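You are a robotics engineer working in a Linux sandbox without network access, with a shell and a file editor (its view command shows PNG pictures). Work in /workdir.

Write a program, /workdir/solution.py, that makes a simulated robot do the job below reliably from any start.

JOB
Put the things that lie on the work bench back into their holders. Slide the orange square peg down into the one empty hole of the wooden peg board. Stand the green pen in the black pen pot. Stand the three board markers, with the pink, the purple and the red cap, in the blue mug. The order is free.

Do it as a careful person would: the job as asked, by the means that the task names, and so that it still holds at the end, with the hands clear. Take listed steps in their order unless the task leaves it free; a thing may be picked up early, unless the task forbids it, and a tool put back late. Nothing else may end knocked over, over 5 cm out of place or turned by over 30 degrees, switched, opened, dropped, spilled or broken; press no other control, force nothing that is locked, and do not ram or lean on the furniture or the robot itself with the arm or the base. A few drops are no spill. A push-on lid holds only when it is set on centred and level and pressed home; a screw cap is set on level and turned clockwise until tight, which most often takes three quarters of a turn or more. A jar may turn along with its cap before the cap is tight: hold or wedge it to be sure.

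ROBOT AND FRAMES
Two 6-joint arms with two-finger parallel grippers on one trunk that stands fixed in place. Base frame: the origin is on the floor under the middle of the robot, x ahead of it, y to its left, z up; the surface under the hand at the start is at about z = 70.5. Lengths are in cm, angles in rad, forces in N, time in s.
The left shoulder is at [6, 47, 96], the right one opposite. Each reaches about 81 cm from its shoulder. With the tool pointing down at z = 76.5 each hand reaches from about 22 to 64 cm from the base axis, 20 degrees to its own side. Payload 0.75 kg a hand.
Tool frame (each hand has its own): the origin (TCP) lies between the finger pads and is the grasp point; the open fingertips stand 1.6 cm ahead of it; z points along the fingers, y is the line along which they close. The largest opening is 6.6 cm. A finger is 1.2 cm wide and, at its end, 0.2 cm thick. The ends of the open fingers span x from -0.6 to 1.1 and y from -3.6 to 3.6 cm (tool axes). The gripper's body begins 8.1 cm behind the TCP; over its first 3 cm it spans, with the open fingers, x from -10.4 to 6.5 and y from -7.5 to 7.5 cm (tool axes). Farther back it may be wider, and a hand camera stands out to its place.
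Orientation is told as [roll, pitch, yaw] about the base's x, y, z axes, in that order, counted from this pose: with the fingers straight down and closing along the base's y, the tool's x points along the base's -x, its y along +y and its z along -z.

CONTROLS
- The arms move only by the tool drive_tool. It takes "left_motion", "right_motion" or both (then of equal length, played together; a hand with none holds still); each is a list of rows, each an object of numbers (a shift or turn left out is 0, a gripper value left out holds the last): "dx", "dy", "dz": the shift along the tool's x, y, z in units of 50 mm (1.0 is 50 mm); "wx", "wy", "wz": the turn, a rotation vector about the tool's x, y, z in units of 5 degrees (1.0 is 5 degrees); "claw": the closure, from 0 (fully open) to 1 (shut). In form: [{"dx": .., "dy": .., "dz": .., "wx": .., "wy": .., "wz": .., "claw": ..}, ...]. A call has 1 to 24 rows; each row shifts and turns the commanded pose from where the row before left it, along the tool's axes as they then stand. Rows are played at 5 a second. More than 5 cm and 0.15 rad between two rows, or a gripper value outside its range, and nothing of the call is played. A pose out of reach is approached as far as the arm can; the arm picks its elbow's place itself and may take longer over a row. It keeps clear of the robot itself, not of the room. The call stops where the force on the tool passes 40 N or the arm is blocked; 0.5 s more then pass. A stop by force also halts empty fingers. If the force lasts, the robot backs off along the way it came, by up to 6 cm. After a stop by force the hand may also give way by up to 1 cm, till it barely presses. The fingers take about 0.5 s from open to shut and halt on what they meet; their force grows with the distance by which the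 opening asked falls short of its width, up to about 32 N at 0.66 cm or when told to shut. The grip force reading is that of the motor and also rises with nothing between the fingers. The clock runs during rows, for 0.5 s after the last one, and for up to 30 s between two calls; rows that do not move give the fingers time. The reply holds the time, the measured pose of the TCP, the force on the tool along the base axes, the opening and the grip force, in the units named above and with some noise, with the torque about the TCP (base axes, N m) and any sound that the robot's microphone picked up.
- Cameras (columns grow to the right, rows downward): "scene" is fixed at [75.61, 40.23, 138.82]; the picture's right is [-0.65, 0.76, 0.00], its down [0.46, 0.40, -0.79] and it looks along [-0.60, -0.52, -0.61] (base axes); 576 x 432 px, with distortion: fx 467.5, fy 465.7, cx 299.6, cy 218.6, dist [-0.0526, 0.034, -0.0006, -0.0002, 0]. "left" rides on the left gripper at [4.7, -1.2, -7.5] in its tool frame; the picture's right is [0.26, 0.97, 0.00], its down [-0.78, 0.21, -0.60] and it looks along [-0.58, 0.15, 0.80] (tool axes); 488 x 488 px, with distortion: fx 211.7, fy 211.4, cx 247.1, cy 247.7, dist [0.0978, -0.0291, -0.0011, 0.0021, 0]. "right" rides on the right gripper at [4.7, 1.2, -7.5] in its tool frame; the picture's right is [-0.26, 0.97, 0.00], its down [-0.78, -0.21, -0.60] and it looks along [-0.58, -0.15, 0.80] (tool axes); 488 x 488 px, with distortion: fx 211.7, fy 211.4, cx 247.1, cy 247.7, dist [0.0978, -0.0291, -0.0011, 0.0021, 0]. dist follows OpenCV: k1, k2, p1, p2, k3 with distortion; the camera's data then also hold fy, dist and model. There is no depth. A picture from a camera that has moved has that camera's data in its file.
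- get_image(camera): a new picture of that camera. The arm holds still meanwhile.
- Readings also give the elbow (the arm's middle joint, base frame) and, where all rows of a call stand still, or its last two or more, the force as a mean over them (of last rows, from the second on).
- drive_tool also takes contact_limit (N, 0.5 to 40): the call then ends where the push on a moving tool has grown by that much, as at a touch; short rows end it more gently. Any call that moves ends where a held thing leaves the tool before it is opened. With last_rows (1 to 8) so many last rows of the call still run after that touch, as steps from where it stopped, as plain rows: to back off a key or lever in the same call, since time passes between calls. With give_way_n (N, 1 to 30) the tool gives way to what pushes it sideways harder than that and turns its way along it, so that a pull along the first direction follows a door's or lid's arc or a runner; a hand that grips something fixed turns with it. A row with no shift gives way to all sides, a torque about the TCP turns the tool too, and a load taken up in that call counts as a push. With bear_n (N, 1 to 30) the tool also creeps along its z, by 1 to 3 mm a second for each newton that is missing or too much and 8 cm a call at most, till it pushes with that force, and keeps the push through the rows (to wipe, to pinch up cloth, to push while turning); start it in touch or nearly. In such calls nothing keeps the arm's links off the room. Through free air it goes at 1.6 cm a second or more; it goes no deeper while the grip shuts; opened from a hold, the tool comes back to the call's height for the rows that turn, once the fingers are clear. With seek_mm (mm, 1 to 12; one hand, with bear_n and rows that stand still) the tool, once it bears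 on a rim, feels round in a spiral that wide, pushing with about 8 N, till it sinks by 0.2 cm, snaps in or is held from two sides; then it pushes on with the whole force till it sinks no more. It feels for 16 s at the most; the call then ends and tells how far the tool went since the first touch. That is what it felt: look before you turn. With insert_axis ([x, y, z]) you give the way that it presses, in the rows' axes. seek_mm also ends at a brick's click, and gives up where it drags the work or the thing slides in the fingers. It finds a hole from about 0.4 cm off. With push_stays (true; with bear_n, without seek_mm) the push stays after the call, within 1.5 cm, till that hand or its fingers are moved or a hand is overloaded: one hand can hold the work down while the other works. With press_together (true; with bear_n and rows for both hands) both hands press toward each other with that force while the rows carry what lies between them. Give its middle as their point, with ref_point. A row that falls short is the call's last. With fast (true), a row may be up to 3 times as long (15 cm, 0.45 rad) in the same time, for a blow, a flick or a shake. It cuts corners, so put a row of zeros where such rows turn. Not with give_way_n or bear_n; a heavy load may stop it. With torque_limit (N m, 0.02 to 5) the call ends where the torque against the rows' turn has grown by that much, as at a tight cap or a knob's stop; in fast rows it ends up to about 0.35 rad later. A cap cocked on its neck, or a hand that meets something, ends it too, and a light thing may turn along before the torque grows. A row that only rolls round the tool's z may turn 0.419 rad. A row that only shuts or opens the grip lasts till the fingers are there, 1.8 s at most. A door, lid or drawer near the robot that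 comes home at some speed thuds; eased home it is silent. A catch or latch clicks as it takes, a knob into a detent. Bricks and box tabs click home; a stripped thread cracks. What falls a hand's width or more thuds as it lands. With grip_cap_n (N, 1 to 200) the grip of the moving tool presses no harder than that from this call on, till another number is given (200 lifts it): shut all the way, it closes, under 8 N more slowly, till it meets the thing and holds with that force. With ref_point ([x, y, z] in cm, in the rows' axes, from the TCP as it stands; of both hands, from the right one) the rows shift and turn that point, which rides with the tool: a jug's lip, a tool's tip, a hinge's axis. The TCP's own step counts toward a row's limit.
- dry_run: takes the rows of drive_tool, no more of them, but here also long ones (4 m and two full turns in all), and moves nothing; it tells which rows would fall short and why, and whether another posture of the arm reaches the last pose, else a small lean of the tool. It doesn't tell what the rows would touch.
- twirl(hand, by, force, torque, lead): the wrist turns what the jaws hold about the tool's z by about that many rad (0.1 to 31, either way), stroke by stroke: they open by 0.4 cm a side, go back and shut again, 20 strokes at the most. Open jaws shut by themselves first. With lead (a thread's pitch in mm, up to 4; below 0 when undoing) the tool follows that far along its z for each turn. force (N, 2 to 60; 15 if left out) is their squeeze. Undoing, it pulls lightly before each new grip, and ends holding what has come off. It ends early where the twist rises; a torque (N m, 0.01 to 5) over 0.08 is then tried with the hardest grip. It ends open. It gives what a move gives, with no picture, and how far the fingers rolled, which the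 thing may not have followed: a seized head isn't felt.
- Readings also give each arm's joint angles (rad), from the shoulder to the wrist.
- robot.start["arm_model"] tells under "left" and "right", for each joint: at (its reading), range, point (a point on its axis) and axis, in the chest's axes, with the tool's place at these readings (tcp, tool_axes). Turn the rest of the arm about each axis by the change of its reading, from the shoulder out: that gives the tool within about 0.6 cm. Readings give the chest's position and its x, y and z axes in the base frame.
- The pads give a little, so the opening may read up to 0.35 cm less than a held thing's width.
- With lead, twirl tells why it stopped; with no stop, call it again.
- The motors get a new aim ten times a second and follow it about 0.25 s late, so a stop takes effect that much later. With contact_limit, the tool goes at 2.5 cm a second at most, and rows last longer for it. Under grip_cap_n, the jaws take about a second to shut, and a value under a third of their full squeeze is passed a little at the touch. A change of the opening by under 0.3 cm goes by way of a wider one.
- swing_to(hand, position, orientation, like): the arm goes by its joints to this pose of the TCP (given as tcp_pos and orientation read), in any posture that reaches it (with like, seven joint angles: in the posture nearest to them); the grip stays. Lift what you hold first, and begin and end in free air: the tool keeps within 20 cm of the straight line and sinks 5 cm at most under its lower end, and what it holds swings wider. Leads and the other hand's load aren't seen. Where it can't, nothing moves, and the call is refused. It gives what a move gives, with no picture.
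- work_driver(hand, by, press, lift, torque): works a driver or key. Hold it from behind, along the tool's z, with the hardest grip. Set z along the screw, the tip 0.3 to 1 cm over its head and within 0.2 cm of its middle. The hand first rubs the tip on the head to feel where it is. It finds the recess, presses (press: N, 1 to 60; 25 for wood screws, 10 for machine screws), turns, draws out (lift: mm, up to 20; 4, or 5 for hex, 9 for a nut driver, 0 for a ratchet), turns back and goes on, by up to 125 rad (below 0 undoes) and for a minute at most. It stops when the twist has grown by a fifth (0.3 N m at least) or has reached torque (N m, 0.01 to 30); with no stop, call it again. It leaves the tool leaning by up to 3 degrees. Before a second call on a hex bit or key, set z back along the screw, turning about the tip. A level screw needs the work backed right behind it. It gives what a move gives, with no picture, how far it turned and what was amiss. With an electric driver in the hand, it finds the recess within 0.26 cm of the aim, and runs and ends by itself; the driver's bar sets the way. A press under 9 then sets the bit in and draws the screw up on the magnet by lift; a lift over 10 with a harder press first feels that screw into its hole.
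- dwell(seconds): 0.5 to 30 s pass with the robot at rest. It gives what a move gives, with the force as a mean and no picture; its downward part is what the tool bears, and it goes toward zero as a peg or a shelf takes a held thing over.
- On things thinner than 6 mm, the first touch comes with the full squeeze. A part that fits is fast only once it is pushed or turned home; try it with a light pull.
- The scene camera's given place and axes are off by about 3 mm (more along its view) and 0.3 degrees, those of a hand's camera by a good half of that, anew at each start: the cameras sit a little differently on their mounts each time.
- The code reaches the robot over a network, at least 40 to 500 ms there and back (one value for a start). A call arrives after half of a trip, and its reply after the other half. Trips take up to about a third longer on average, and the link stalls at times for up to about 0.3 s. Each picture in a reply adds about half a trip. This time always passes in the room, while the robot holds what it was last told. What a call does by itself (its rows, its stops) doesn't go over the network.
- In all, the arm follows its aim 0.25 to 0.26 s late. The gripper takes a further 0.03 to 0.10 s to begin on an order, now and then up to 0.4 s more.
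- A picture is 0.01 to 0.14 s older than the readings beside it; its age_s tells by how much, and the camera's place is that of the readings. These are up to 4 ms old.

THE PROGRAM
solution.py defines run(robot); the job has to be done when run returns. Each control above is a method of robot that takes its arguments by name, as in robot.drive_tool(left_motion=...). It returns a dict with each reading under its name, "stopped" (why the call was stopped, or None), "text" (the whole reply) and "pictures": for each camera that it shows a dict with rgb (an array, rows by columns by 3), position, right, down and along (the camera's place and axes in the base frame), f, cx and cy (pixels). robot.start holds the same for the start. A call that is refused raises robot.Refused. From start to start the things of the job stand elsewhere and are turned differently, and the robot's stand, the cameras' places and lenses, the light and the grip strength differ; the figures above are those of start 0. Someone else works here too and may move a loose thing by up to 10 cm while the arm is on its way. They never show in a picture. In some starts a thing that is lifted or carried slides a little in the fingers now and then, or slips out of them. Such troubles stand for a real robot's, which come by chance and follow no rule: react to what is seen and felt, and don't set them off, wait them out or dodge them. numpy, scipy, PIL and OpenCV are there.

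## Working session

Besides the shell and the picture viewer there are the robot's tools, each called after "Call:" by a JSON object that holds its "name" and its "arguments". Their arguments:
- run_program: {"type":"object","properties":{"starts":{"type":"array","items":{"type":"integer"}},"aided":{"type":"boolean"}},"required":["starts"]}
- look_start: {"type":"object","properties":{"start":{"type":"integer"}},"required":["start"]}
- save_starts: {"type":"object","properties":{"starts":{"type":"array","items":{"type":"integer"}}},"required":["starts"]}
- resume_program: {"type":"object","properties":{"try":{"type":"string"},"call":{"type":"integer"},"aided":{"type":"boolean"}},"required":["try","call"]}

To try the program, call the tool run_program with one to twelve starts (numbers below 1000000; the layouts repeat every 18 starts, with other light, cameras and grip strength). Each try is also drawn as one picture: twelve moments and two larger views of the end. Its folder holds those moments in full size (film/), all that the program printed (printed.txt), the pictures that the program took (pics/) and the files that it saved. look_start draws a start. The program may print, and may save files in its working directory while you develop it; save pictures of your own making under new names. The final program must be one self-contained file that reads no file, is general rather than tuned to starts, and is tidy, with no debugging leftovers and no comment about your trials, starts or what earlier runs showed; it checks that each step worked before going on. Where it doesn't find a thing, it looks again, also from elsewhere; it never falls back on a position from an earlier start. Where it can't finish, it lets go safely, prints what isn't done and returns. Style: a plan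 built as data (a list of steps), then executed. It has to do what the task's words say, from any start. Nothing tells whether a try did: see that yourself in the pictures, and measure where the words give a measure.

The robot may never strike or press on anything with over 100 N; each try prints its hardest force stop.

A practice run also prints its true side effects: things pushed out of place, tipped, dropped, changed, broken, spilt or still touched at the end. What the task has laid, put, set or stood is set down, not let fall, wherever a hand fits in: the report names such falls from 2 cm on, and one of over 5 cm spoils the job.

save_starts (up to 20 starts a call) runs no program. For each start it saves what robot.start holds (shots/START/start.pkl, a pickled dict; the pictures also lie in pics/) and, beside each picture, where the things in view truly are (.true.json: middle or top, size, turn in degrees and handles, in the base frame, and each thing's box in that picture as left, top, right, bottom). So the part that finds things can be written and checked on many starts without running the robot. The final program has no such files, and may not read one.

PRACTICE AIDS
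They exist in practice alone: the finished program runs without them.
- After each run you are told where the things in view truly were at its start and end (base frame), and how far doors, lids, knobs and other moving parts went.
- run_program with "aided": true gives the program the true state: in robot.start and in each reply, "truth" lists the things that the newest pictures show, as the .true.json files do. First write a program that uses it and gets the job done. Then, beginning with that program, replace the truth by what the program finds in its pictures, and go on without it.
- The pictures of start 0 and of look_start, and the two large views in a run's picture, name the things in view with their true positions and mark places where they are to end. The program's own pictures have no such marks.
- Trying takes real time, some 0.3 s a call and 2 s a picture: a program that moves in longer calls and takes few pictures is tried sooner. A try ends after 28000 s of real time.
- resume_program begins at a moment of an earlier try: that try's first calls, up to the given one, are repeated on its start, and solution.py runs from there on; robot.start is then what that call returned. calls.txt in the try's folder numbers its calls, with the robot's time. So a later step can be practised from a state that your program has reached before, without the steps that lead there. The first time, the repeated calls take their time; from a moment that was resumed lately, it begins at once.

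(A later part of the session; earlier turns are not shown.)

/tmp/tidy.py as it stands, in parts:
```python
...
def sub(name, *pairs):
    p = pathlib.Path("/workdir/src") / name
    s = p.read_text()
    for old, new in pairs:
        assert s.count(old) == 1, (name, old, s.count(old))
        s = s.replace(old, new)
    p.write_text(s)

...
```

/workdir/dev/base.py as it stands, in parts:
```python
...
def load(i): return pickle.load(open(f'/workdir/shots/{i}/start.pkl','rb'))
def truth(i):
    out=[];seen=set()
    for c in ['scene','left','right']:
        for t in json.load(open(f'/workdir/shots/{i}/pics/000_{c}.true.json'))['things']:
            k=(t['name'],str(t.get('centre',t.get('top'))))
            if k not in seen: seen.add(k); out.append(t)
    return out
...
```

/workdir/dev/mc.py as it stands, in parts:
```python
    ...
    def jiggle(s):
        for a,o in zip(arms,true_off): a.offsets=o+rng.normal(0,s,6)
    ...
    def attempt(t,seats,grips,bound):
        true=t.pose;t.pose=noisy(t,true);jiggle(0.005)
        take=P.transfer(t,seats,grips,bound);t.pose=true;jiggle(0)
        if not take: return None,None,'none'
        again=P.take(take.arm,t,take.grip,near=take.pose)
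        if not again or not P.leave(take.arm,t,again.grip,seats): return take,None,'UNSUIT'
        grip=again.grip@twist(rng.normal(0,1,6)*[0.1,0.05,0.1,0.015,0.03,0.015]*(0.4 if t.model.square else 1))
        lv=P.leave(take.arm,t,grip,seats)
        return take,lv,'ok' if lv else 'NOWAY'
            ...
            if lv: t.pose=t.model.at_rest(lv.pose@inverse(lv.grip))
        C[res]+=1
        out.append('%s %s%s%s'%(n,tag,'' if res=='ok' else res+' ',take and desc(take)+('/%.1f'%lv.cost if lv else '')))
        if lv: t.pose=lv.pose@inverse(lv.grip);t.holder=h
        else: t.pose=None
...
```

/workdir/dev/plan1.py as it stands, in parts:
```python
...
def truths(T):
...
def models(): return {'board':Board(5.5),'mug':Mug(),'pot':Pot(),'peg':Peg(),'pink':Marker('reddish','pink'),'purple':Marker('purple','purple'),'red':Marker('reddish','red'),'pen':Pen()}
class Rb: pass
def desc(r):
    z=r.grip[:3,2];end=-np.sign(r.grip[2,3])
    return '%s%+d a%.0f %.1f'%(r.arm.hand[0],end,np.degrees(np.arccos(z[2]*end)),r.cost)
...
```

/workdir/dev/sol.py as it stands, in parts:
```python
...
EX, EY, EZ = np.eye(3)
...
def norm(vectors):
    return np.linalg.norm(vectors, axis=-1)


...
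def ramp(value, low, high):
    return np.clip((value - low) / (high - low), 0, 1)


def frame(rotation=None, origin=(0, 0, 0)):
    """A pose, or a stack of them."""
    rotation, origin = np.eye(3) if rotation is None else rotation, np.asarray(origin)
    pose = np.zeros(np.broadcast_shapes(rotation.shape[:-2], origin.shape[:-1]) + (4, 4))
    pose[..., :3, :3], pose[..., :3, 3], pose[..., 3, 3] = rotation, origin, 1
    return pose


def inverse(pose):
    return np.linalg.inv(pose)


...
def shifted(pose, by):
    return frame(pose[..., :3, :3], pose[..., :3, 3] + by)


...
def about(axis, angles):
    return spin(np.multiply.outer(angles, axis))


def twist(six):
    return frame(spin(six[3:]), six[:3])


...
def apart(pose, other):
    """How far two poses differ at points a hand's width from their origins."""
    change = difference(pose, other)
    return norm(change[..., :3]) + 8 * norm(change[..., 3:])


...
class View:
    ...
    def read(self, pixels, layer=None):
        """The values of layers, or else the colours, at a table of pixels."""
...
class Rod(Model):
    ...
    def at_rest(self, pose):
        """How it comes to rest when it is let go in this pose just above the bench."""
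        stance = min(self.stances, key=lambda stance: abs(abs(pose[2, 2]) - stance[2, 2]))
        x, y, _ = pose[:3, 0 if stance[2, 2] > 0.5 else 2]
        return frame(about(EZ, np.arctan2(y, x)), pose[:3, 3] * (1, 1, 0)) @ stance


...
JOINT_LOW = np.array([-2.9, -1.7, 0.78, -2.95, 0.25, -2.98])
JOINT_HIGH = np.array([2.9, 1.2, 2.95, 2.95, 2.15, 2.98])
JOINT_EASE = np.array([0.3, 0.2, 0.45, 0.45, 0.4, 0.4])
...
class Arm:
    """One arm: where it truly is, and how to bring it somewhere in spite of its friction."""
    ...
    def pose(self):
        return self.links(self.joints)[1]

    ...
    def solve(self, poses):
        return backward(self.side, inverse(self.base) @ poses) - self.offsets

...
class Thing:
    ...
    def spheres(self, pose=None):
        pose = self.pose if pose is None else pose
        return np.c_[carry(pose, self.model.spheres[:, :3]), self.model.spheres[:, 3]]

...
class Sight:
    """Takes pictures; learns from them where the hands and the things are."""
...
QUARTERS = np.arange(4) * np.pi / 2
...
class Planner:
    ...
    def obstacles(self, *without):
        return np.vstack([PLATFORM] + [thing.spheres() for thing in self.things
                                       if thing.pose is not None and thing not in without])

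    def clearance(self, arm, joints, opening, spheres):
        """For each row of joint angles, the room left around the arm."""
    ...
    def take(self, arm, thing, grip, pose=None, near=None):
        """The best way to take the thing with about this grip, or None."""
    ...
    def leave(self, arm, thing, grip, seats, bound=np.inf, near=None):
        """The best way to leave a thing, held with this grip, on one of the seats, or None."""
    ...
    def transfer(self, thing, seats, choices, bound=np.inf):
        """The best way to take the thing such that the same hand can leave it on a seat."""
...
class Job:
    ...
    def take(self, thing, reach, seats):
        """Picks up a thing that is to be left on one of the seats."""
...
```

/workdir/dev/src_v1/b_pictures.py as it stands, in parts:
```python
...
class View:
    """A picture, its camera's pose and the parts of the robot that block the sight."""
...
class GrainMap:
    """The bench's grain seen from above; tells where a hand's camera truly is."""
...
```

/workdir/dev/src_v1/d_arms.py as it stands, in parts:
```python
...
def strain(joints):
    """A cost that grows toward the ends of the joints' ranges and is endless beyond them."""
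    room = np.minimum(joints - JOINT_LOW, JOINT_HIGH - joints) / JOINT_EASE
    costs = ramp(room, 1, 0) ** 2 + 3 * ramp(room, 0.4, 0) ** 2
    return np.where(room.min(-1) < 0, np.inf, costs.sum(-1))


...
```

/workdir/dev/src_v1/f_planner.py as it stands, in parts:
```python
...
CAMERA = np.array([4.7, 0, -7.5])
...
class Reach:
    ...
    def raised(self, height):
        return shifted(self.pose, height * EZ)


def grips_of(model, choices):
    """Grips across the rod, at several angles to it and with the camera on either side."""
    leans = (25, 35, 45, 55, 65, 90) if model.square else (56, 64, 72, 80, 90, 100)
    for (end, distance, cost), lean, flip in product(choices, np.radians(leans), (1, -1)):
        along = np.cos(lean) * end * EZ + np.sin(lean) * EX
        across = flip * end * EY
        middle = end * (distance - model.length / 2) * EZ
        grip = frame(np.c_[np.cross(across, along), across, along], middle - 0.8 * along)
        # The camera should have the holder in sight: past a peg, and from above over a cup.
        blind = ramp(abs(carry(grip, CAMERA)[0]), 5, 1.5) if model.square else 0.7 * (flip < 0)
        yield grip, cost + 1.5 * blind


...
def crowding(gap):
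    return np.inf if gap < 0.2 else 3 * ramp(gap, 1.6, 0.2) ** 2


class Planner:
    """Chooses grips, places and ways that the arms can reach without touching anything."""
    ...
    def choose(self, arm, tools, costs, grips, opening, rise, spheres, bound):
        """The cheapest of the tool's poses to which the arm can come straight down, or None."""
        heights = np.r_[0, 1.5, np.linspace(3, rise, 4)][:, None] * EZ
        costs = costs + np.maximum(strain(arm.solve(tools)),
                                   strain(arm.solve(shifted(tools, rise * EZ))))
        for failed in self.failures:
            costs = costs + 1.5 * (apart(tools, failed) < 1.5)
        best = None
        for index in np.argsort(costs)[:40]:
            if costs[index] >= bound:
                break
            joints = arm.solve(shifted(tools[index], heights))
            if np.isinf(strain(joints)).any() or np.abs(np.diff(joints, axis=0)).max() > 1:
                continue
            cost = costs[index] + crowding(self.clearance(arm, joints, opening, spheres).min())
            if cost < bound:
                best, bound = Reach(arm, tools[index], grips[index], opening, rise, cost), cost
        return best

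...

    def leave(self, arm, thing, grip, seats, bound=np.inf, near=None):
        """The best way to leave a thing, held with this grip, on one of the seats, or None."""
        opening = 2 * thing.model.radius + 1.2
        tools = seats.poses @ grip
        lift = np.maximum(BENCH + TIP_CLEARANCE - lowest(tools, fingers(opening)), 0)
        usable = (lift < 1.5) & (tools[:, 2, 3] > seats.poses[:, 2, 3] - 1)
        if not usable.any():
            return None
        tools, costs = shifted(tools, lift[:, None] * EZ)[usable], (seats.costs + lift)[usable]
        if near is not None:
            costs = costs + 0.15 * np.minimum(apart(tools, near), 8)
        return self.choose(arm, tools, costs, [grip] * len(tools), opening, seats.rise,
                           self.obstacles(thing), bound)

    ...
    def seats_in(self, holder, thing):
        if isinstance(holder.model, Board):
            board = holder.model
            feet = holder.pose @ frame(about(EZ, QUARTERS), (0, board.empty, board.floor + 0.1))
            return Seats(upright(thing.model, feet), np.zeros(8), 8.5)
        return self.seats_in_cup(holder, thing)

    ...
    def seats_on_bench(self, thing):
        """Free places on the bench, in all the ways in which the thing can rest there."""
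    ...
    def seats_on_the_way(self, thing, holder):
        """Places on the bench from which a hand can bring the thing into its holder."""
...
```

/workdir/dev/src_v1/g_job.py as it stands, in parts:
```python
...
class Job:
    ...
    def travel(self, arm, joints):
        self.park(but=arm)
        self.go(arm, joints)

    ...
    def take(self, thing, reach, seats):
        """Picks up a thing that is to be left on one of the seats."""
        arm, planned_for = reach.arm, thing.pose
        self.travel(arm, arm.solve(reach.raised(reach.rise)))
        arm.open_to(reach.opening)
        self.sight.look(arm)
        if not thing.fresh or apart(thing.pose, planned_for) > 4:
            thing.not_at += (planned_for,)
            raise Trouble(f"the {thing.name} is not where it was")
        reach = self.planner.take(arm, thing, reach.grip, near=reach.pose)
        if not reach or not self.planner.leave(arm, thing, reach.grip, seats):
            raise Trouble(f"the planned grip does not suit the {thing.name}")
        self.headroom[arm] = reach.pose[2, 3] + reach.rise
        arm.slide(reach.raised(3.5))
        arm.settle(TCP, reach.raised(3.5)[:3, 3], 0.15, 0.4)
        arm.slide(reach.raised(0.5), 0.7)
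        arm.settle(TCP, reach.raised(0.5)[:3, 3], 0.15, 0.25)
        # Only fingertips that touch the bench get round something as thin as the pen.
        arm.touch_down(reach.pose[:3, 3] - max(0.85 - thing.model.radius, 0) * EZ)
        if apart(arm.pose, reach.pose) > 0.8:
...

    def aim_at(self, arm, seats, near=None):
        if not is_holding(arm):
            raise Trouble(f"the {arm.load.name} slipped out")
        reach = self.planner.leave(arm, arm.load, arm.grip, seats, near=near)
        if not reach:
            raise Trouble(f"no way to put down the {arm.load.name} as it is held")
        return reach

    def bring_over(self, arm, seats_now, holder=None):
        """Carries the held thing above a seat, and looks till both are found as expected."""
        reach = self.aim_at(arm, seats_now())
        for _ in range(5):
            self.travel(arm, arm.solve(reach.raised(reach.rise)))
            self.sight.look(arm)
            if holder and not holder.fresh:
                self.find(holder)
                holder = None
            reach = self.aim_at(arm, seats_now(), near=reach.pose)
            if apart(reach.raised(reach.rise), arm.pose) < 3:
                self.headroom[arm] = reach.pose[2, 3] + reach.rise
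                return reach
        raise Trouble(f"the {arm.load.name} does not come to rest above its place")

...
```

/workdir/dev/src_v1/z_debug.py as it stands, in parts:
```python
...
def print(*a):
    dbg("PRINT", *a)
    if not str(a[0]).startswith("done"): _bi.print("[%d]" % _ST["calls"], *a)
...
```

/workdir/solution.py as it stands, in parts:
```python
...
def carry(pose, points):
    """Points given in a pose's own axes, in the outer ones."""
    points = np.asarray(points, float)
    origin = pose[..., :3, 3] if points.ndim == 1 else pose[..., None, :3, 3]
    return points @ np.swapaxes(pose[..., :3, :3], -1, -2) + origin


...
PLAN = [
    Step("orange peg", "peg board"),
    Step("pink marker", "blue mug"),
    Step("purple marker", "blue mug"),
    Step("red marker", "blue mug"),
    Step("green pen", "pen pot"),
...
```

```bash
cd /workdir/dev && python - <<'EOF'
s=open('mc.py').read()
s=s.replace("""        again=P.take(take.arm""","""        t.pose=est;jig_back();lv0=P.leave(take.arm,t,take.grip,seats);t.pose=true;jiggle(0)
        a=take.arm;sp=P.obstacles(t)
        def info(r):
            q=a.solve(shifted(r.pose,np.r_[0,1.5,np.linspace(3,r.rise,4)][:,None]*EZ));room=(np.minimum(q-JOINT_LOW,JOINT_HIGH-q)/JOINT_EASE).min(0)
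            return 'c%.1f room%s clear%.2f'%(r.cost,room,P.clearance(a,q,r.opening,sp).min())
        global INFO;INFO='   TAKE '+info(take)+'   LEAVE '+info(lv0)
        again=P.take(take.arm""")
s=s.replace("""        take=P.transfer(t,seats,grips,bound);t.pose=true;jiggle(0)
""","""        take=P.transfer(t,seats,grips,bound);est=t.pose;offs=[a.offsets for a in arms];t.pose=true;jiggle(0)
        def jig_back():
            for a,o in zip(arms,offs): a.offsets=o
""")
s=s.replace("        C[res]+=1\n","        C[res]+=1\n        if res in('UNSUIT','NOWAY'): print('  !',i,n,res,INFO)\n")
open('mc.py','w').write(s)
EOF
(OMP_NUM_THREADS=1 timeout 570 python mc.py 1 50 old1 > /tmp/mc_old1.txt 2>&1 &  OMP_NUM_THREADS=1 timeout 570 python mc.py 2 50 old1 > /tmp/mc_old2.txt 2>&1; wait); grep -h '!' /tmp/mc_old?.txt; tail -n1 /tmp/mc_old?.txt
```

```text
  ! 0 peg UNSUIT    TAKE c1.0 room[6.45 2.45 2.2  0.62 0.35 0.29] clear2.26   LEAVE c1.9 room[6.18 0.3  0.24 3.99 1.57 3.18] clear1.23
  ! 6 purple NOWAY    TAKE c0.0 room[5.84 1.32 1.11 6.46 1.71 4.5 ] clear1.62   LEAVE c1.9 room[9.56 2.37 1.52 1.77 2.1  5.8 ] clear0.56
  ! 6 purple UNSUIT    TAKE c1.4 room[5.68 1.58 1.15 6.52 1.72 4.56] clear0.63   LEAVE c1.9 room[9.41 2.63 1.48 1.83 2.11 5.89] clear0.56
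  ! 9 purple NOWAY    TAKE c1.2 room[5.87 2.4  1.78 6.53 1.38 4.54] clear0.70   LEAVE c2.3 room[6.31 2.22 2.26 3.96 0.66 5.35] clear0.48
==> /tmp/mc_old1.txt <==
6 peg l-1 a45 0.9/0.6 | pink r+1 a90 0.1/0.0 | purple NOWAY r+1 a90 0.0 | red r+1 a80 0.1/0.2 | pen l+1 a72 2.1/0.0

==> /tmp/mc_old2.txt <==
10 peg r-1 a45 0.0/0.3 | pink r+1 a90 0.1/0.1 | purple r+1 a90 1.5/1.0 | red r+1 a72 0.2/0.5 | pen l-1 a90 1.4/0.0
```

```bash
cd /workdir && cat > /tmp/edit2.py <<'EOF'
exec(open('/tmp/tidy.py').read().split('sub("b_pictures.py"')[0])
sub("d_arms.py",
 ('''    costs = ramp(room, 1, 0) ** 2 + 3 * ramp(room, 0.4, 0) ** 2
''','''    costs = ramp(room, 1, 0) ** 2 + 3 * ramp(room, 0.4, 0) ** 2 + 4 * ramp(room, 0.25, 0.05)
'''))
sub("f_planner.py",
 ('''    return np.inf if gap < 0.2 else 3 * ramp(gap, 1.6, 0.2) ** 2
''','''    return np.inf if gap < 0.2 else 3 * ramp(gap, 1.6, 0.2) ** 2 + 3 * ramp(gap, 0.7, 0.2)
'''),
 ('''            costs = costs + 1.5 * (apart(tools, failed) < 1.5)
''','''            costs = costs + 2.5 * (apart(tools, failed) < 1.5)
'''),
 ('''    def leave(self, arm, thing, grip, seats, bound=np.inf, near=None):
        """The best way to leave a thing, held with this grip, on one of the seats, or None."""
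''','''    def leave(self, arm, thing, grip, seats, bound=np.inf, near=None, pull=0.15):
        """The best way to leave a thing, held with this grip, on one of the seats, or None.
        Poses of the tool that lie close to near are preferred, the more the greater the pull."""
'''),
 ('''            costs = costs + 0.15 * np.minimum(apart(tools, near), 8)
''','''            costs = costs + pull * np.minimum(apart(tools, near), 8)
'''))
sub("g_job.py",
 ('''        reach = self.planner.take(arm, thing, reach.grip, near=reach.pose)
        if not reach or not self.planner.leave(arm, thing, reach.grip, seats):
            raise''','''        planned, reach = reach, self.planner.take(arm, thing, reach.grip, near=reach.pose)
        if not reach or not self.planner.leave(arm, thing, reach.grip, seats):
            self.planner.failures.append(planned.pose)
            raise'''),
 ('''    def aim_at(self, arm, seats, near=None):
''','''    def aim_at(self, arm, seats, **preference):
'''),
 ('''arm.grip, seats, near=near)''','''arm.grip, seats, **preference)'''),
 ('''        for _ in range(5):
            self.travel(arm, arm.solve(reach.raised(reach.rise)))
''','''        for pull in (0.15, 0.3, 0.6, 1.2, 2.4):
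            self.travel(arm, arm.solve(reach.raised(reach.rise)))
'''),
 ('''            reach = self.aim_at(arm, seats_now(), near=reach.pose)
''','''            reach = self.aim_at(arm, seats_now(), near=reach.pose, pull=pull)
'''))
EOF
python /tmp/edit2.py && dev/build.sh debug && cd dev && (OMP_NUM_THREADS=1 timeout 575 python mc.py 1 50 > /tmp/mc_new1.txt 2>&1 &  OMP_NUM_THREADS=1 timeout 575 python mc.py 2 50 > /tmp/mc_new2.txt 2>&1; wait); grep -v '!' /tmp/mc_new1.txt | head -18;  grep -h '!' /tmp/mc_new?.txt; tail -qn1 /tmp/mc_new?.txt; grep -c 'R(' /tmp/mc_new?.txt /tmp/mc_old?.txt; wc -l /tmp/mc_*
```

```text
0 peg UNSUIT r-1 a55 1.0 | pink r-1 a56 0.6/0.0 | purple r+1 a90 1.1/0.8 | red r+1 a80 0.1/0.5 | pen l+1 a72 2.4/0.1
1 peg l-1 a25 3.1/0.5 | pink r+1 a90 0.0/0.0 | purple r+1 a90 1.3/1.4 | red r+1 a64 0.5/0.4 | pen l-1 a90 1.7/0.0
2 peg l-1 a25 0.2/0.2 | pink r+1 a90 0.0/0.0 | purple R(l+1 a90 0.0) r+1 a80 0.1/0.2 | red R(l+1 a72 0.4) r+1 a80 0.1/0.6 | pen l+1 a80 2.8/0.0
3 peg l-1 a35 0.0/1.9 | pink r+1 a90 0.0/0.1 | purple R(r+1 a80 0.3) r+1 a80 0.1/0.2 | red r+1 a72 0.2/3.3 | pen l-1 a80 1.8/0.0
4 peg l-1 a35 0.0/0.9 | pink r+1 a90 0.0/0.0 | purple r+1 a90 1.0/0.7 | red r+1 a80 0.1/0.3 | pen l-1 a90 1.6/0.1
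5 peg l-1 a45 0.0/0.0 | pink r+1 a90 0.0/0.0 | purple r+1 a90 1.7/0.9 | red r+1 a64 0.4/0.3 | pen l+1 a80 1.6/0.0
6 peg l-1 a45 4.7/0.5 | pink r+1 a90 0.0/0.1 | purple r+1 a90 0.8/0.9 | red r+1 a72 0.2/0.3 | pen l+1 a80 2.1/0.0
7 peg l-1 a35 0.0/3.4 | pink r+1 a90 0.1/1.8 | purple r+1 a90 1.4/1.3 | red r+1 a80 0.1/0.6 | pen l+1 a90 1.2/1.0
8 peg l-1 a35 3.8/2.3 | pink r+1 a90 0.0/0.0 | purple r+1 a90 2.0/0.8 | red r+1 a80 0.1/0.3 | pen l-1 a90 1.3/0.3
9 peg r-1 a55 0.1/0.2 | pink r+1 a90 0.2/0.0 | purple R(r+1 a100 0.1) r+1 a80 0.1/0.3 | red r+1 a72 0.2/1.1 | pen l-1 a90 1.3/0.0
10 peg r-1 a45 0.0/0.4 | pink r+1 a90 0.1/0.0 | purple r+1 a90 1.5/1.2 | red r+1 a80 0.1/0.6 | pen l-1 a90 1.3/0.0
11 peg r-1 a45 0.0/0.3 | pink r+1 a90 0.2/0.2 | purple r+1 a90 0.8/0.7 | red r+1 a80 0.1/0.4 | pen l-1 a90 1.1/0.0
12 peg l-1 a55 0.0/0.2 | pink r+1 a90 0.0/0.1 | purple r+1 a72 0.7/0.2 | red r+1 a80 1.4/2.0 | pen l-1 a90 1.6/0.2
13 peg l-1 a55 0.4/0.6 | pink r+1 a90 0.0/0.0 | purple r+1 a72 0.8/0.2 | red r+1 a72 1.6/1.7 | pen l+1 a80 1.6/0.0
14 peg R(r-1 a25 2.0) r-1 a45 0.0/0.8 | pink r+1 a90 0.1/0.0 | purple r+1 a80 0.1/0.2 | red r+1 a72 0.2/0.5 | pen l-1 a90 1.8/0.0
15 peg l-1 a55 0.0/0.0 | pink r+1 a90 0.0/0.0 | purple r+1 a90 1.8/0.8 | red r+1 a64 0.5/0.3 | pen l-1 a90 1.1/0.0
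16 peg l-1 a45 0.0/0.4 | pink r+1 a90 0.0/0.0 | purple r+1 a72 0.9/0.2 | red r+1 a72 1.7/2.0 | pen l-1 a90 1.1/0.1
17 peg R(l-1 a25 2.5) l-1 a45 0.0/1.3 | pink r+1 a90 0.0/0.2 | purple R(l+1 a100 0.1) r+1 a80 0.1/0.2 | red R(l+1 a80 0.1) r+1 a72 0.3/3.2 | pen l-1 a90 2.7/0.0
  ! 0 peg UNSUIT    TAKE c1.0 room[6.45 2.45 2.2  0.62 0.35 0.29] clear2.26   LEAVE c2.0 room[6.18 0.3  0.24 3.99 1.57 3.18] clear1.23
  ! 1 peg UNSUIT    TAKE c7.4 room[6.52 0.51 0.03 5.68 1.55 2.31] clear1.55   LEAVE c0.5 room[6.84 1.22 0.53 5.65 1.53 4.8 ] clear1.14
  ! 5 purple NOWAY    TAKE c1.8 room[5.68 1.18 0.91 6.37 1.59 4.59] clear0.99   LEAVE c2.4 room[8.69 2.57 1.25 1.32 1.93 6.1 ] clear0.60
  ! 6 purple UNSUIT    TAKE c0.0 room[5.8  1.61 1.14 6.53 1.73 4.54] clear1.55   LEAVE c2.7 room[9.53 2.63 1.51 1.84 2.1  5.85] clear0.56
  ! 0 purple NOWAY    TAKE c0.5 room[5.68 1.27 1.03 6.55 1.73 4.46] clear1.09   LEAVE c3.5 room[9.04 2.48 0.93 2.11 1.76 5.88] clear0.48
  ! 6 purple NOWAY    TAKE c1.7 room[5.68 1.58 1.15 6.52 1.72 4.56] clear0.63   LEAVE c2.7 room[9.41 2.63 1.48 1.83 2.11 5.89] clear0.56
  ! 9 purple NOWAY    TAKE c2.9 room[5.85 2.29 1.95 6.27 0.81 4.88] clear0.41   LEAVE c4.7 room[6.07 2.28 1.94 3.63 1.19 5.54] clear0.32
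  ! 1 peg UNSUIT    TAKE c5.6 room[6.68 0.78 0.09 5.59 1.56 2.3 ] clear1.62   LEAVE c0.6 room[7.01 1.39 0.5  5.57 1.6  4.75] clear1.14
  ! 8 purple NOWAY    TAKE c1.0 room[5.68 1.25 1.05 6.54 1.78 4.34] clear0.94   LEAVE c2.7 room[9.03 2.25 1.66 1.64 1.98 5.71] clear0.56
  ! 3 purple NOWAY    TAKE c2.6 room[5.69 1.23 1.15 6.54 1.71 4.55] clear0.57   LEAVE c2.7 room[9.6  2.4  1.18 2.05 1.97 5.96] clear0.56
5 peg l-1 a45 0.0/0.0 | pink r+1 a90 0.0/0.0 | purple r+1 a90 1.6/0.7 | red r+1 a64 0.4/0.5 | pen l+1 a80 1.6/0.1
8 peg l-1 a55 2.9/0.3 | pink r+1 a90 0.0/0.0 | purple r+1 a90 0.1/3.8 | red r+1 a80 0.1/0.3 | pen l-1 a90 1.2/0.2
/tmp/mc_new1.txt:12
/tmp/mc_new2.txt:11
/tmp/mc_old1.txt:13
/tmp/mc_old2.txt:13
   47 /tmp/mc_new1.txt
   50 /tmp/mc_new2.txt
   45 /tmp/mc_old1.txt
   49 /tmp/mc_old2.txt
  191 total
```

```bash
cd /workdir && cat > /tmp/edit3.py <<'EOF'
exec(open('/tmp/tidy.py').read().split('sub("b_pictures.py"')[0])
sub("f_planner.py",
 ('''        for index in np.argsort(costs)[:40]:
''','''        # A hand that already holds the thing has no other grip to turn to, so it searches on.
        for index in np.argsort(costs)[:600 if arm.load else 40]:
'''))
EOF
python /tmp/edit3.py && dev/build.sh debug && cd dev && cat > mc2.py <<'EOF'
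# mc2.py SEED N [wild]: as mc.py, with systematic errors and the job's retries; wild = things scattered at random
import sys,time,collections
from plan1 import *
rng=np.random.default_rng(int(sys.argv[1]));C=collections.Counter();N=int(sys.argv[2]);wild=len(sys.argv)>3
for it in range(N):
    i=(it+7*int(sys.argv[1]))%18;t0=time.time()
    r=Rb();r.start=load(i);arms=[Arm(r,'left'),Arm(r,'right')]
    true_off=[rng.normal(0,0.025,6) for a in arms];bad_off=[o+rng.normal(0,0.005,6) for o in true_off]
    T=truths(truth(i));th={n:Thing(n,m,T[n]) for n,m in models().items()}
    if wild:
        for n in ('peg','pen','pot','mug'):
            while True:
                p=truths(truth(rng.integers(18)))
                T0=frame(about(EZ,rng.uniform(0,7))@p[n][:3,:3],p[n][:3,3]-p['board'][:3,3]+T['board'][:3,3]+rng.normal(0,1.5,3)*(1,1,0))
                sp=th[n].spheres(T0);o=np.vstack([x.spheres() for x in th.values() if x is not th[n]])
                if (norm(sp[:,None,:2]-o[:,:2])-sp[:,None,3]-o[:,3]).min()>1.0 and sp[:,0].min()>19: th[n].pose=T0;break
    def setoff(os):
        for a,o in zip(arms,os): a.offsets=o
    setoff(true_off)
    S=Sight(r,arms,list(th.values()));S.grain=GrainMap(View(r.start['pictures']['scene']));P=Planner(S);out=[]
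    err={t:(rng.normal(0,0.05 if n=='peg' else 0.008),rng.normal(0,0.07,3)*(1,1,0)) for n,t in th.items()}
    def attempt(t,seats,grips,bound):
        true=t.pose;t.pose=frame(about(EZ,err[t][0])@true[:3,:3],true[:3,3]+err[t][1]);setoff(bad_off)
        take=P.transfer(t,seats,grips,bound);t.pose=true;setoff(true_off)
        if not take: return None,None,'none'
        again=P.take(take.arm,t,take.grip,near=take.pose)
        if not again or not P.leave(take.arm,t,again.grip,seats): P.failures.append(take.pose);return take,None,'UNSUIT'
        grip=again.grip@twist(rng.normal(0,1,6)*[0.1,0.05,0.1,0.015,0.03,0.015]*(0.4 if t.model.square else 1))
        take.arm.load=t;lv=P.leave(take.arm,t,grip,seats);res='ok'
        if not lv:
            res='NOWAY';l2=P.leave(take.arm,t,grip,P.seats_on_bench(t))
            if l2: t.pose=t.model.at_rest(l2.pose@inverse(grip))
            else: res='STUCK'
        take.arm.load=None
        return take,lv,res
    def put(t,h,log):
        for bound in (8,12,np.inf):
            take,lv,res=attempt(t,P.seats_in(h,t),t.model.grips,bound)
            if take or bound==np.inf: break
            take,lv,res=attempt(t,P.seats_on_the_way(t,h),t.model.grips+[(1,t.model.length/2-0.5,0)],np.inf)
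            C['relay '+res]+=1;log.append('R'+('' if res=='ok' else res))
            if lv: t.pose=t.model.at_rest(lv.pose@inverse(lv.grip))
            elif take: return False
        C[res]+=1;log.append(res if res!='ok' else desc(take)+'/%.1f'%lv.cost)
        if lv: t.pose=lv.pose@inverse(lv.grip);t.holder=h
        return bool(lv)
    steps=(('peg','board'),('pink','mug'),('purple','mug'),('red','mug'),('pen','pot'));logs={n:[] for n,h in steps}
    for rnd in range(4):
        for n,h in steps:
            if not th[n].holder: any(put(th[n],th[h],logs[n]) for _ in range(2))
    bad=[n for n,h in steps if not th[n].holder];C['FAILED']+=bool(bad)
    print(i,'%.0fs'%(time.time()-t0),'FAILED '*bool(bad)+' | '.join(n+' '+' '.join(l) for n,l in logs.items()),flush=True)
    if bad: print('    ',{n:(t.pose[:2,3].round(1).tolist(),round(np.degrees(np.arctan2(*t.pose[1::-1,2 if n=='pen' else 0])))) for n,t in th.items()})
print(sorted(C.items()))
EOF
(OMP_NUM_THREADS=1 nohup python mc2.py 1 108 > /tmp/mc2_a.txt 2>&1 &  OMP_NUM_THREADS=1 nohup python mc2.py 2 90 wild > /tmp/mc2_b.txt 2>&1; wait); grep -h "UNSUIT\|NOWAY\|none\|STUCK\|FAILED\|^  " /tmp/mc2_?.txt | cut -c1-260
```

```text
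Still running in the background as job /tmp/bash_jobs.1000/91673725a541 (pid 7728).
```

```bash
wc -l /tmp/mc2_?.txt; grep -h "UNSUIT\|NOWAY\|none\|STUCK\|FAILED\|^  " /tmp/mc2_?.txt | cut -c1-260
```

```text
   99 /tmp/mc2_a.txt
   86 /tmp/mc2_b.txt
  185 total
8 11s peg UNSUIT UNSUIT l-1 a35 0.3/3.1 | pink r+1 a90 0.0/0.0 | purple r+1 a90 1.0/0.9 | red r+1 a80 0.1/0.3 | pen l-1 a90 1.3/0.1
17 75s FAILED peg Rnone Rnone none Rnone Rnone none Rnone Rnone none Rnone Rnone none Rnone Rnone none Rnone Rnone none Rnone Rnone none Rnone Rnone none | pink r+1 a90 0.0/0.0 | purple l+1 a80 0.1/6.2 | red R r+1 a80 0.1/0.4 | pen l-1 a90 2.7/0.0
     {'board': ([62.0, 6.0], 0), 'mug': ([50.4, -16.7], 91), 'pot': ([51.4, 23.5], 0), 'peg': ([51.7, 13.2], 157), 'pink': ([51.3, -15.1], 60), 'purple': ([48.5, -16.9], -45), 'red': ([51.4, -18.4], 105), 'pen': ([52.5, 21.6], -60)}
6 11s peg l-1 a45 1.0/0.6 | pink r+1 a90 0.1/0.0 | purple UNSUIT r+1 a90 1.6/0.7 | red r+1 a80 0.1/0.3 | pen l+1 a72 2.1/0.1
17 88s FAILED peg Rnone Rnone none Rnone Rnone none Rnone Rnone none Rnone Rnone none Rnone Rnone none Rnone Rnone none Rnone Rnone none Rnone Rnone none | pink r+1 a90 0.0/0.0 | purple R r+1 a80 0.1/0.2 | red R r+1 a72 0.3/2.3 | pen l-1 a90 2.7/0.0
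     {'board': ([62.0, 6.0], 0), 'mug': ([50.4, -16.7], 91), 'pot': ([51.4, 23.5], 0), 'peg': ([51.7, 13.2], 157), 'pink': ([51.3, -15.1], 60), 'purple': ([49.4, -18.4], 0), 'red': ([48.4, -16.7], 120), 'pen': ([52.5, 21.6], -60)}
15 36s FAILED peg Rnone Rnone none Rnone Rnone none Rnone Rnone none Rnone Rnone none Rnone Rnone none Rnone Rnone none Rnone Rnone none Rnone Rnone none | pink r+1 a90 0.0/0.0 | purple r+1 a90 1.3/0.7 | red r+1 a64 0.5/0.4 | pen l-1 a80 1.6/0.0
     {'board': ([52.0, 1.0], 0), 'mug': ([44.5, -23.9], -28), 'pot': ([47.3, 17.6], -89), 'peg': ([47.5, 17.0], -22), 'pink': ([45.4, -22.4], 60), 'purple': ([42.6, -24.1], 90), 'red': ([45.5, -25.7], 120), 'pen': ([48.4, 15.7], -60)}
1 212s FAILED peg l-1 a25 0.1/0.4 | pink r+1 a90 0.0/0.0 | purple r+1 a90 1.1/1.2 | red r+1 a64 0.6/0.3 | pen Rnone Rnone none Rnone Rnone none Rnone Rnone none Rnone Rnone none Rnone Rnone none Rnone Rnone none Rnone Rnone none Rnone Rnone none
     {'board': ([52.0, 1.0], 0), 'mug': ([42.9, -22.9], 105), 'pot': ([36.4, 18.3], 38), 'peg': ([52.0, 6.5], -90), 'pink': ([41.9, -21.4], 120), 'purple': ([44.8, -23.1], 75), 'red': ([41.9, -24.7], 60), 'pen': ([22.4, 19.7], -103)}
8 123s FAILED peg Rnone Rnone none Rnone Rnone none Rnone Rnone none Rnone Rnone none Rnone Rnone none Rnone Rnone none Rnone Rnone none Rnone Rnone none | pink r+1 a90 0.0/0.1 | purple R r+1 a80 0.1/0.2 | red r+1 a80 0.1/0.5 | pen R r-1 a72 2.2/0.0
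     {'board': ([52.0, -4.0], 0), 'mug': ([45.4, -22.0], -160), 'pot': ([38.5, 16.1], -92), 'peg': ([44.1, 12.0], -120), 'pink': ([45.4, -20.2], 75), 'purple': ([47.2, -23.0], 105), 'red': ([44.4, -23.8], 15), 'pen': ([37.4, 14.2], -120)}
```

```bash
cd /workdir/dev && cat > peg1.py <<'EOF'
from plan1 import *
def setup(i,**over):
    r=Rb();r.start=load(i);arms=[Arm(r,'left'),Arm(r,'right')]
    T=truths(truth(i));th={n:Thing(n,m,T[n]) for n,m in models().items()}
    for n,(x,y,a) in over.items(): th[n].pose=frame(about(EZ,np.radians(a)),(x,y,th[n].pose[2,3]))
    S=Sight(r,arms,list(th.values()));S.grain=GrainMap(View(r.start['pictures']['scene']));return arms,th,Planner(S)
if __name__=='__main__':
  for i,over in ((17,{}),(8,dict(pot=(38.5,16.1,0),peg=(44.1,12,-120)))):
    arms,th,P=setup(i,**over);t=th['peg'];sp=P.obstacles(t);print('layout',i)
    for a in arms:
      for roll in QUARTERS:
        for lean in (0,12,25,35,45,55,65,90):
          for flip in (1,-1):
            l=np.radians(lean);along=np.cos(l)*-EZ+np.sin(l)*EX;across=-flip*EY
            g=frame(np.c_[np.cross(across,along),across,along],1.75*EZ-0.8*along)
            tool=t.pose@frame(about(EZ,roll))@g
            q=a.solve(shifted(tool,np.r_[0,1.5,3,6][:,None]*EZ));room=(np.minimum(q-JOINT_LOW,JOINT_HIGH-q)/JOINT_EASE).min(0)
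            if room[2]>-0.5: print(a.hand,'roll%.0f lean%d f%+d'%(np.degrees(roll),lean,flip),'room',room,'clear %.2f'%P.clearance(a,q,3.6,sp).min(),'OK'*bool(room.min()>0 and P.clearance(a,q,3.6,sp).min()>0.2))
EOF
python peg1.py; cat /tmp/mc2_a.txt | tail -1;  cat /tmp/mc2_b.txt | tail -1
```

```text
layout 17
left roll0 lean0 f+1 room [7.54 0.95 0.19 6.56 2.   6.86] clear 1.22 OK
left roll0 lean0 f-1 room [7.54 0.95 0.19 6.56 2.   0.18] clear 1.22 OK
left roll90 lean0 f+1 room [7.54 0.95 0.19 6.56 2.   2.93] clear 2.88 OK
left roll90 lean0 f-1 room [7.54 0.95 0.19 6.56 2.   4.11] clear 2.88 OK
left roll90 lean12 f+1 room [7.79 1.1  0.38 6.05 2.19 3.27] clear 1.73 OK
left roll90 lean12 f-1 room [7.79 1.1  0.38 6.05 2.19 3.7 ] clear 1.23 OK
left roll90 lean25 f+1 room [8.06 1.08 0.51 5.48 2.23 3.7 ] clear 0.29 OK
left roll90 lean25 f-1 room [8.06 1.08 0.51 5.48 2.23 3.21] clear -0.35 
left roll90 lean35 f+1 room [8.25 0.93 0.56 5.06 2.23 4.02] clear -0.72 
left roll90 lean35 f-1 room [8.25 0.93 0.56 5.06 2.23 2.85] clear -1.16 
left roll90 lean45 f+1 room [8.42 0.68 0.53 4.68 2.12 4.32] clear -1.07 
left roll90 lean45 f-1 room [8.42 0.68 0.53 4.68 2.12 2.54] clear -1.40 
left roll90 lean55 f+1 room [8.56 0.35 0.45 4.32 1.96 4.57] clear -2.12 
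left roll90 lean55 f-1 room [8.56 0.35 0.45 4.32 1.96 2.3 ] clear -1.70 
left roll90 lean65 f+1 room [ 8.66 -0.08  0.31  4.    1.75  4.76] clear -2.28 
left roll90 lean65 f-1 room [ 8.66 -0.08  0.31  4.    1.75  2.14] clear -2.26 
left roll90 lean90 f+1 room [ 8.78 -1.56 -0.37  3.22  1.16  4.92] clear -8.25 
left roll90 lean90 f-1 room [ 8.78 -1.56 -0.37  3.22  1.16  2.08] clear -3.35 
left roll180 lean0 f+1 room [7.54 0.95 0.19 6.56 2.   0.18] clear 1.22 OK
left roll180 lean0 f-1 room [7.54 0.95 0.19 6.56 2.   6.86] clear 1.22 OK
left roll180 lean12 f+1 room [7.48 1.72 0.95 6.4  1.5  0.31] clear 0.80 OK
left roll180 lean12 f-1 room [7.48 1.72 0.95 6.4  1.5  6.71] clear 0.80 OK
left roll180 lean25 f+1 room [7.4  2.21 1.55 6.   0.58 0.65] clear 0.55 OK
left roll180 lean25 f-1 room [7.4  2.21 1.55 6.   0.58 6.26] clear 0.55 OK
left roll180 lean35 f+1 room [ 7.34  2.37  1.92  4.88 -0.01  1.4 ] clear -0.29 
left roll180 lean35 f-1 room [ 7.34  2.37  1.92  4.88 -0.01  4.99] clear 0.25 
left roll180 lean45 f+1 room [ 7.28  2.37  2.18  2.1  -0.07  3.78] clear -0.65 
left roll180 lean45 f-1 room [ 7.28  2.37  2.18  2.1  -0.07  1.84] clear -0.65 
left roll180 lean55 f+1 room [7.22 2.2  2.36 0.97 0.32 5.99] clear -0.91 
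left roll180 lean55 f-1 room [7.22 2.2  2.36 0.97 0.32 0.54] clear -0.91 
left roll180 lean65 f+1 room [7.17 1.87 2.25 0.64 0.95 6.67] clear -2.28 
left roll180 lean65 f-1 room [7.17 1.87 2.25 0.64 0.95 0.14] clear -0.91 
left roll180 lean90 f+1 room [7.1  0.62 2.28 0.42 2.05 7.14] clear -8.25 
left roll180 lean90 f-1 room [ 7.1   0.62  2.28  0.42  2.05 -0.17] clear -3.35 
left roll270 lean0 f+1 room [7.54 0.95 0.19 6.56 2.   4.11] clear 2.88 OK
left roll270 lean0 f-1 room [7.54 0.95 0.19 6.56 2.   2.93] clear 2.88 OK
left roll270 lean12 f+1 room [ 7.3   0.61 -0.08  6.1   1.7   4.36] clear 2.97 
left roll270 lean12 f-1 room [ 7.3   0.61 -0.08  6.1   1.7   2.62] clear 2.97 
right roll270 lean65 f+1 room [ 6.86 -0.56 -0.15  3.09  0.12  3.42] clear -2.28 
right roll270 lean65 f-1 room [ 6.86 -0.56 -0.15  3.09  0.12  3.2 ] clear 0.56 
right roll270 lean90 f+1 room [ 6.9  -1.51 -0.32  0.84  1.    6.24] clear -8.25 
right roll270 lean90 f-1 room [ 6.9  -1.51 -0.32  0.84  1.    0.77] clear -3.35 
layout 8
left roll0 lean0 f+1 room [7.19 1.91 1.08 6.56 1.95 2.97] clear -0.99 
left roll0 lean0 f-1 room [7.19 1.91 1.08 6.56 1.95 4.07] clear -0.99 
left roll0 lean12 f+1 room [7.47 1.99 1.19 6.   1.84 3.44] clear -1.06 
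left roll0 lean12 f-1 room [7.47 1.99 1.19 6.   1.84 3.52] clear -1.06 
left roll0 lean25 f+1 room [7.76 1.9  1.27 5.39 1.88 3.97] clear -1.05 
left roll0 lean25 f-1 room [7.76 1.9  1.27 5.39 1.88 2.9 ] clear -1.05 
left roll0 lean35 f+1 room [7.97 1.72 1.3  4.96 2.02 4.36] clear -1.07 
left roll0 lean35 f-1 room [7.97 1.72 1.3  4.96 2.02 2.47] clear -1.07 
left roll0 lean45 f+1 room [8.15 1.44 1.26 4.59 2.25 4.7 ] clear -0.95 
left roll0 lean45 f-1 room [8.15 1.44 1.26 4.59 2.25 2.12] clear -0.95 
left roll0 lean55 f+1 room [8.3  1.09 1.18 4.27 2.1  4.98] clear -0.66 
left roll0 lean55 f-1 room [8.3  1.09 1.18 4.27 2.1  1.85] clear -0.66 
left roll0 lean65 f+1 room [8.42 0.67 1.06 4.   1.84 5.19] clear -2.28 
left roll0 lean65 f-1 room [8.42 0.67 1.06 4.   1.84 1.66] clear -0.46 
left roll0 lean90 f+1 room [ 8.54 -0.62  0.6   3.36  1.11  5.47] clear -8.25 
left roll0 lean90 f-1 room [ 8.54 -0.62  0.6   3.36  1.11  1.49] clear -3.35 
left roll90 lean0 f+1 room [7.19 1.91 1.08 6.56 1.95 0.14] clear 0.73 OK
left roll90 lean0 f-1 room [7.19 1.91 1.08 6.56 1.95 6.9 ] clear 0.73 OK
left roll90 lean12 f+1 room [7.12 2.47 1.63 6.39 1.12 0.29] clear 0.02 
left roll90 lean12 f-1 room [7.12 2.47 1.63 6.39 1.12 6.72] clear 0.02 
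left roll90 lean25 f+1 room [7.04 2.83 2.13 5.83 0.25 0.72] clear -0.72 
left roll90 lean25 f-1 room [7.04 2.83 2.13 5.83 0.25 6.08] clear -0.72 
left roll90 lean35 f+1 room [ 6.97  2.92  2.36  3.72 -0.2   1.87] clear -1.17 
left roll90 lean35 f-1 room [ 6.97  2.92  2.36  3.72 -0.2   3.69] clear -1.23 
left roll90 lean45 f+1 room [ 6.91  2.84  2.1   1.22 -0.05  5.07] clear -1.36 
left roll90 lean45 f-1 room [ 6.91  2.84  2.1   1.22 -0.05  0.84] clear -1.75 
left roll90 lean55 f+1 room [6.84 2.59 1.91 0.66 0.53 6.49] clear -2.06 
left roll90 lean55 f-1 room [6.84 2.59 1.91 0.66 0.53 0.16] clear -1.79 
left roll90 lean65 f+1 room [6.78 2.18 1.78 0.49 1.23 6.93] clear -2.28 
left roll90 lean65 f-1 room [ 6.78  2.18  1.78  0.49  1.23 -0.09] clear -2.19 
left roll90 lean90 f+1 room [6.71 0.77 1.85 0.38 1.67 7.29] clear -8.25 
left roll90 lean90 f-1 room [ 6.71  0.77  1.85  0.38  1.67 -0.32] clear -3.35 
left roll180 lean0 f+1 room [7.19 1.91 1.08 6.56 1.95 4.07] clear -0.99 
left roll180 lean0 f-1 room [7.19 1.91 1.08 6.56 1.95 2.97] clear -0.99 
left roll180 lean12 f+1 room [6.92 1.69 0.92 6.06 2.2  4.45] clear -0.98 
left roll180 lean12 f-1 room [6.92 1.69 0.92 6.06 2.2  2.52] clear -0.98 
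left roll180 lean25 f+1 room [6.66 1.29 0.71 5.62 1.9  4.75] clear -0.91 
left roll180 lean25 f-1 room [6.66 1.29 0.71 5.62 1.9  2.17] clear -0.91 
left roll180 lean35 f+1 room [6.49 0.88 0.51 5.32 1.6  4.9 ] clear -0.55 
left roll180 lean35 f-1 room [6.49 0.88 0.51 5.32 1.6  2.01] clear -0.55 
left roll180 lean45 f+1 room [6.34 0.37 0.24 5.04 1.29 4.97] clear -0.45 
left roll180 lean45 f-1 room [6.34 0.37 0.24 5.04 1.29 1.93] clear -0.45 
left roll180 lean55 f+1 room [ 6.22 -0.24 -0.11  4.75  0.98  4.97] clear 0.02 
left roll180 lean55 f-1 room [ 6.22 -0.24 -0.11  4.75  0.98  1.95] clear 0.02 
left roll270 lean0 f+1 room [7.19 1.91 1.08 6.56 1.95 6.9 ] clear 0.73 OK
left roll270 lean0 f-1 room [7.19 1.91 1.08 6.56 1.95 0.14] clear 0.73 OK
left roll270 lean12 f+1 room [7.25 1.11 0.39 6.46 1.61 6.96] clear 1.61 OK
left roll270 lean12 f-1 room [7.25 1.11 0.39 6.46 1.61 0.07] clear 1.61 OK
right roll180 lean35 f+1 room [ 6.38  0.21 -0.09  6.43  0.97 -0.19] clear -0.55 
right roll180 lean35 f-1 room [ 6.38  0.21 -0.09  6.43  0.97  7.21] clear -0.55 
right roll180 lean45 f+1 room [ 6.39  0.63  0.48  6.21  0.1  -0.02] clear -0.45 
right roll180 lean45 f-1 room [6.39 0.63 0.48 6.21 0.1  6.96] clear -0.45 
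right roll180 lean55 f+1 room [ 6.4   0.73  0.82  2.23 -0.49  1.33] clear 0.02 
right roll180 lean55 f-1 room [ 6.4   0.73  0.82  2.23 -0.49  2.48] clear 0.02 
right roll180 lean65 f+1 room [ 6.4   0.62  1.01  0.03 -0.05  6.85] clear -2.28 
right roll180 lean65 f-1 room [ 6.4   0.62  1.01  0.03 -0.05  0.01] clear 0.13 
right roll180 lean90 f+1 room [ 6.41 -0.35  0.9  -0.22  1.48  7.29] clear -8.25 
right roll180 lean90 f-1 room [ 6.41 -0.35  0.9  -0.22  1.48 -0.26] clear -3.35 
16 4s peg l-1 a45 0.2/0.3 | pink r+1 a90 0.0/0.0 | purple r+1 a72 0.9/0.2 | red r+1 a56 1.1/0.9 | pen l-1 a90 1.1/0.0
10 10s peg r-1 a35 5.7/1.4 | pink r+1 a90 0.1/0.0 | purple r+1 a90 1.1/1.2 | red r+1 a80 0.1/0.3 | pen l-1 a90 1.8/1.0
```

```bash
cd /workdir && pkill -f mc2.py; cat > /tmp/edit4.py <<'EOF'
exec(open('/tmp/tidy.py').read().split('sub("b_pictures.py"')[0])
sub("f_planner.py",
 ('''    leans = (25, 35, 45, 55, 65, 90) if model.square else (56, 64, 72, 80, 90, 100)
''','''    leans = (0, 12, 25, 35, 45, 55, 65, 90) if model.square else (56, 64, 72, 80, 90, 100)
'''),
 ('''        blind = ramp(abs(carry(grip, CAMERA)[0]), 5, 1.5) if model.square else 0.7 * (flip < 0)
        yield''','''        blind = 0.7 * (flip < 0)
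        if model.square:
            blind = ramp(abs(carry(grip, CAMERA)[0]), 5, 1.5) + ramp(lean, 0.4, 0)
        yield'''))
EOF
python /tmp/edit4.py && dev/build.sh debug && cat >> solution.py <<'EOF'

_grips_of = grips_of
def grips_of(model, choices):
    for grip, cost in _grips_of(model, choices):
        lean = np.degrees(np.arccos(abs(grip[2, 2])))
        yield grip, cost + (4 if lean > 5 else -1)
del PLAN[1:]
EOF
sed -n 26,42p src/f_planner.py
```

```text
    def raised(self, height):
        return shifted(self.pose, height * EZ)


def grips_of(model, choices):
    """Grips across the rod, at several angles to it and with the camera on either side."""
    leans = (0, 12, 25, 35, 45, 55, 65, 90) if model.square else (56, 64, 72, 80, 90, 100)
    for (end, distance, cost), lean, flip in product(choices, np.radians(leans), (1, -1)):
        along = np.cos(lean) * end * EZ + np.sin(lean) * EX
        across = flip * end * EY
        middle = end * (distance - model.length / 2) * EZ
        grip = frame(np.c_[np.cross(across, along), across, along], middle - 0.8 * along)
        # The camera should have the holder in sight: past a peg, and from above over a cup.
        blind = 0.7 * (flip < 0)
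        if model.square:
            blind = ramp(abs(carry(grip, CAMERA)[0]), 5, 1.5) + ramp(lean, 0.4, 0)
        yield grip, cost + 1.5 * blind
```

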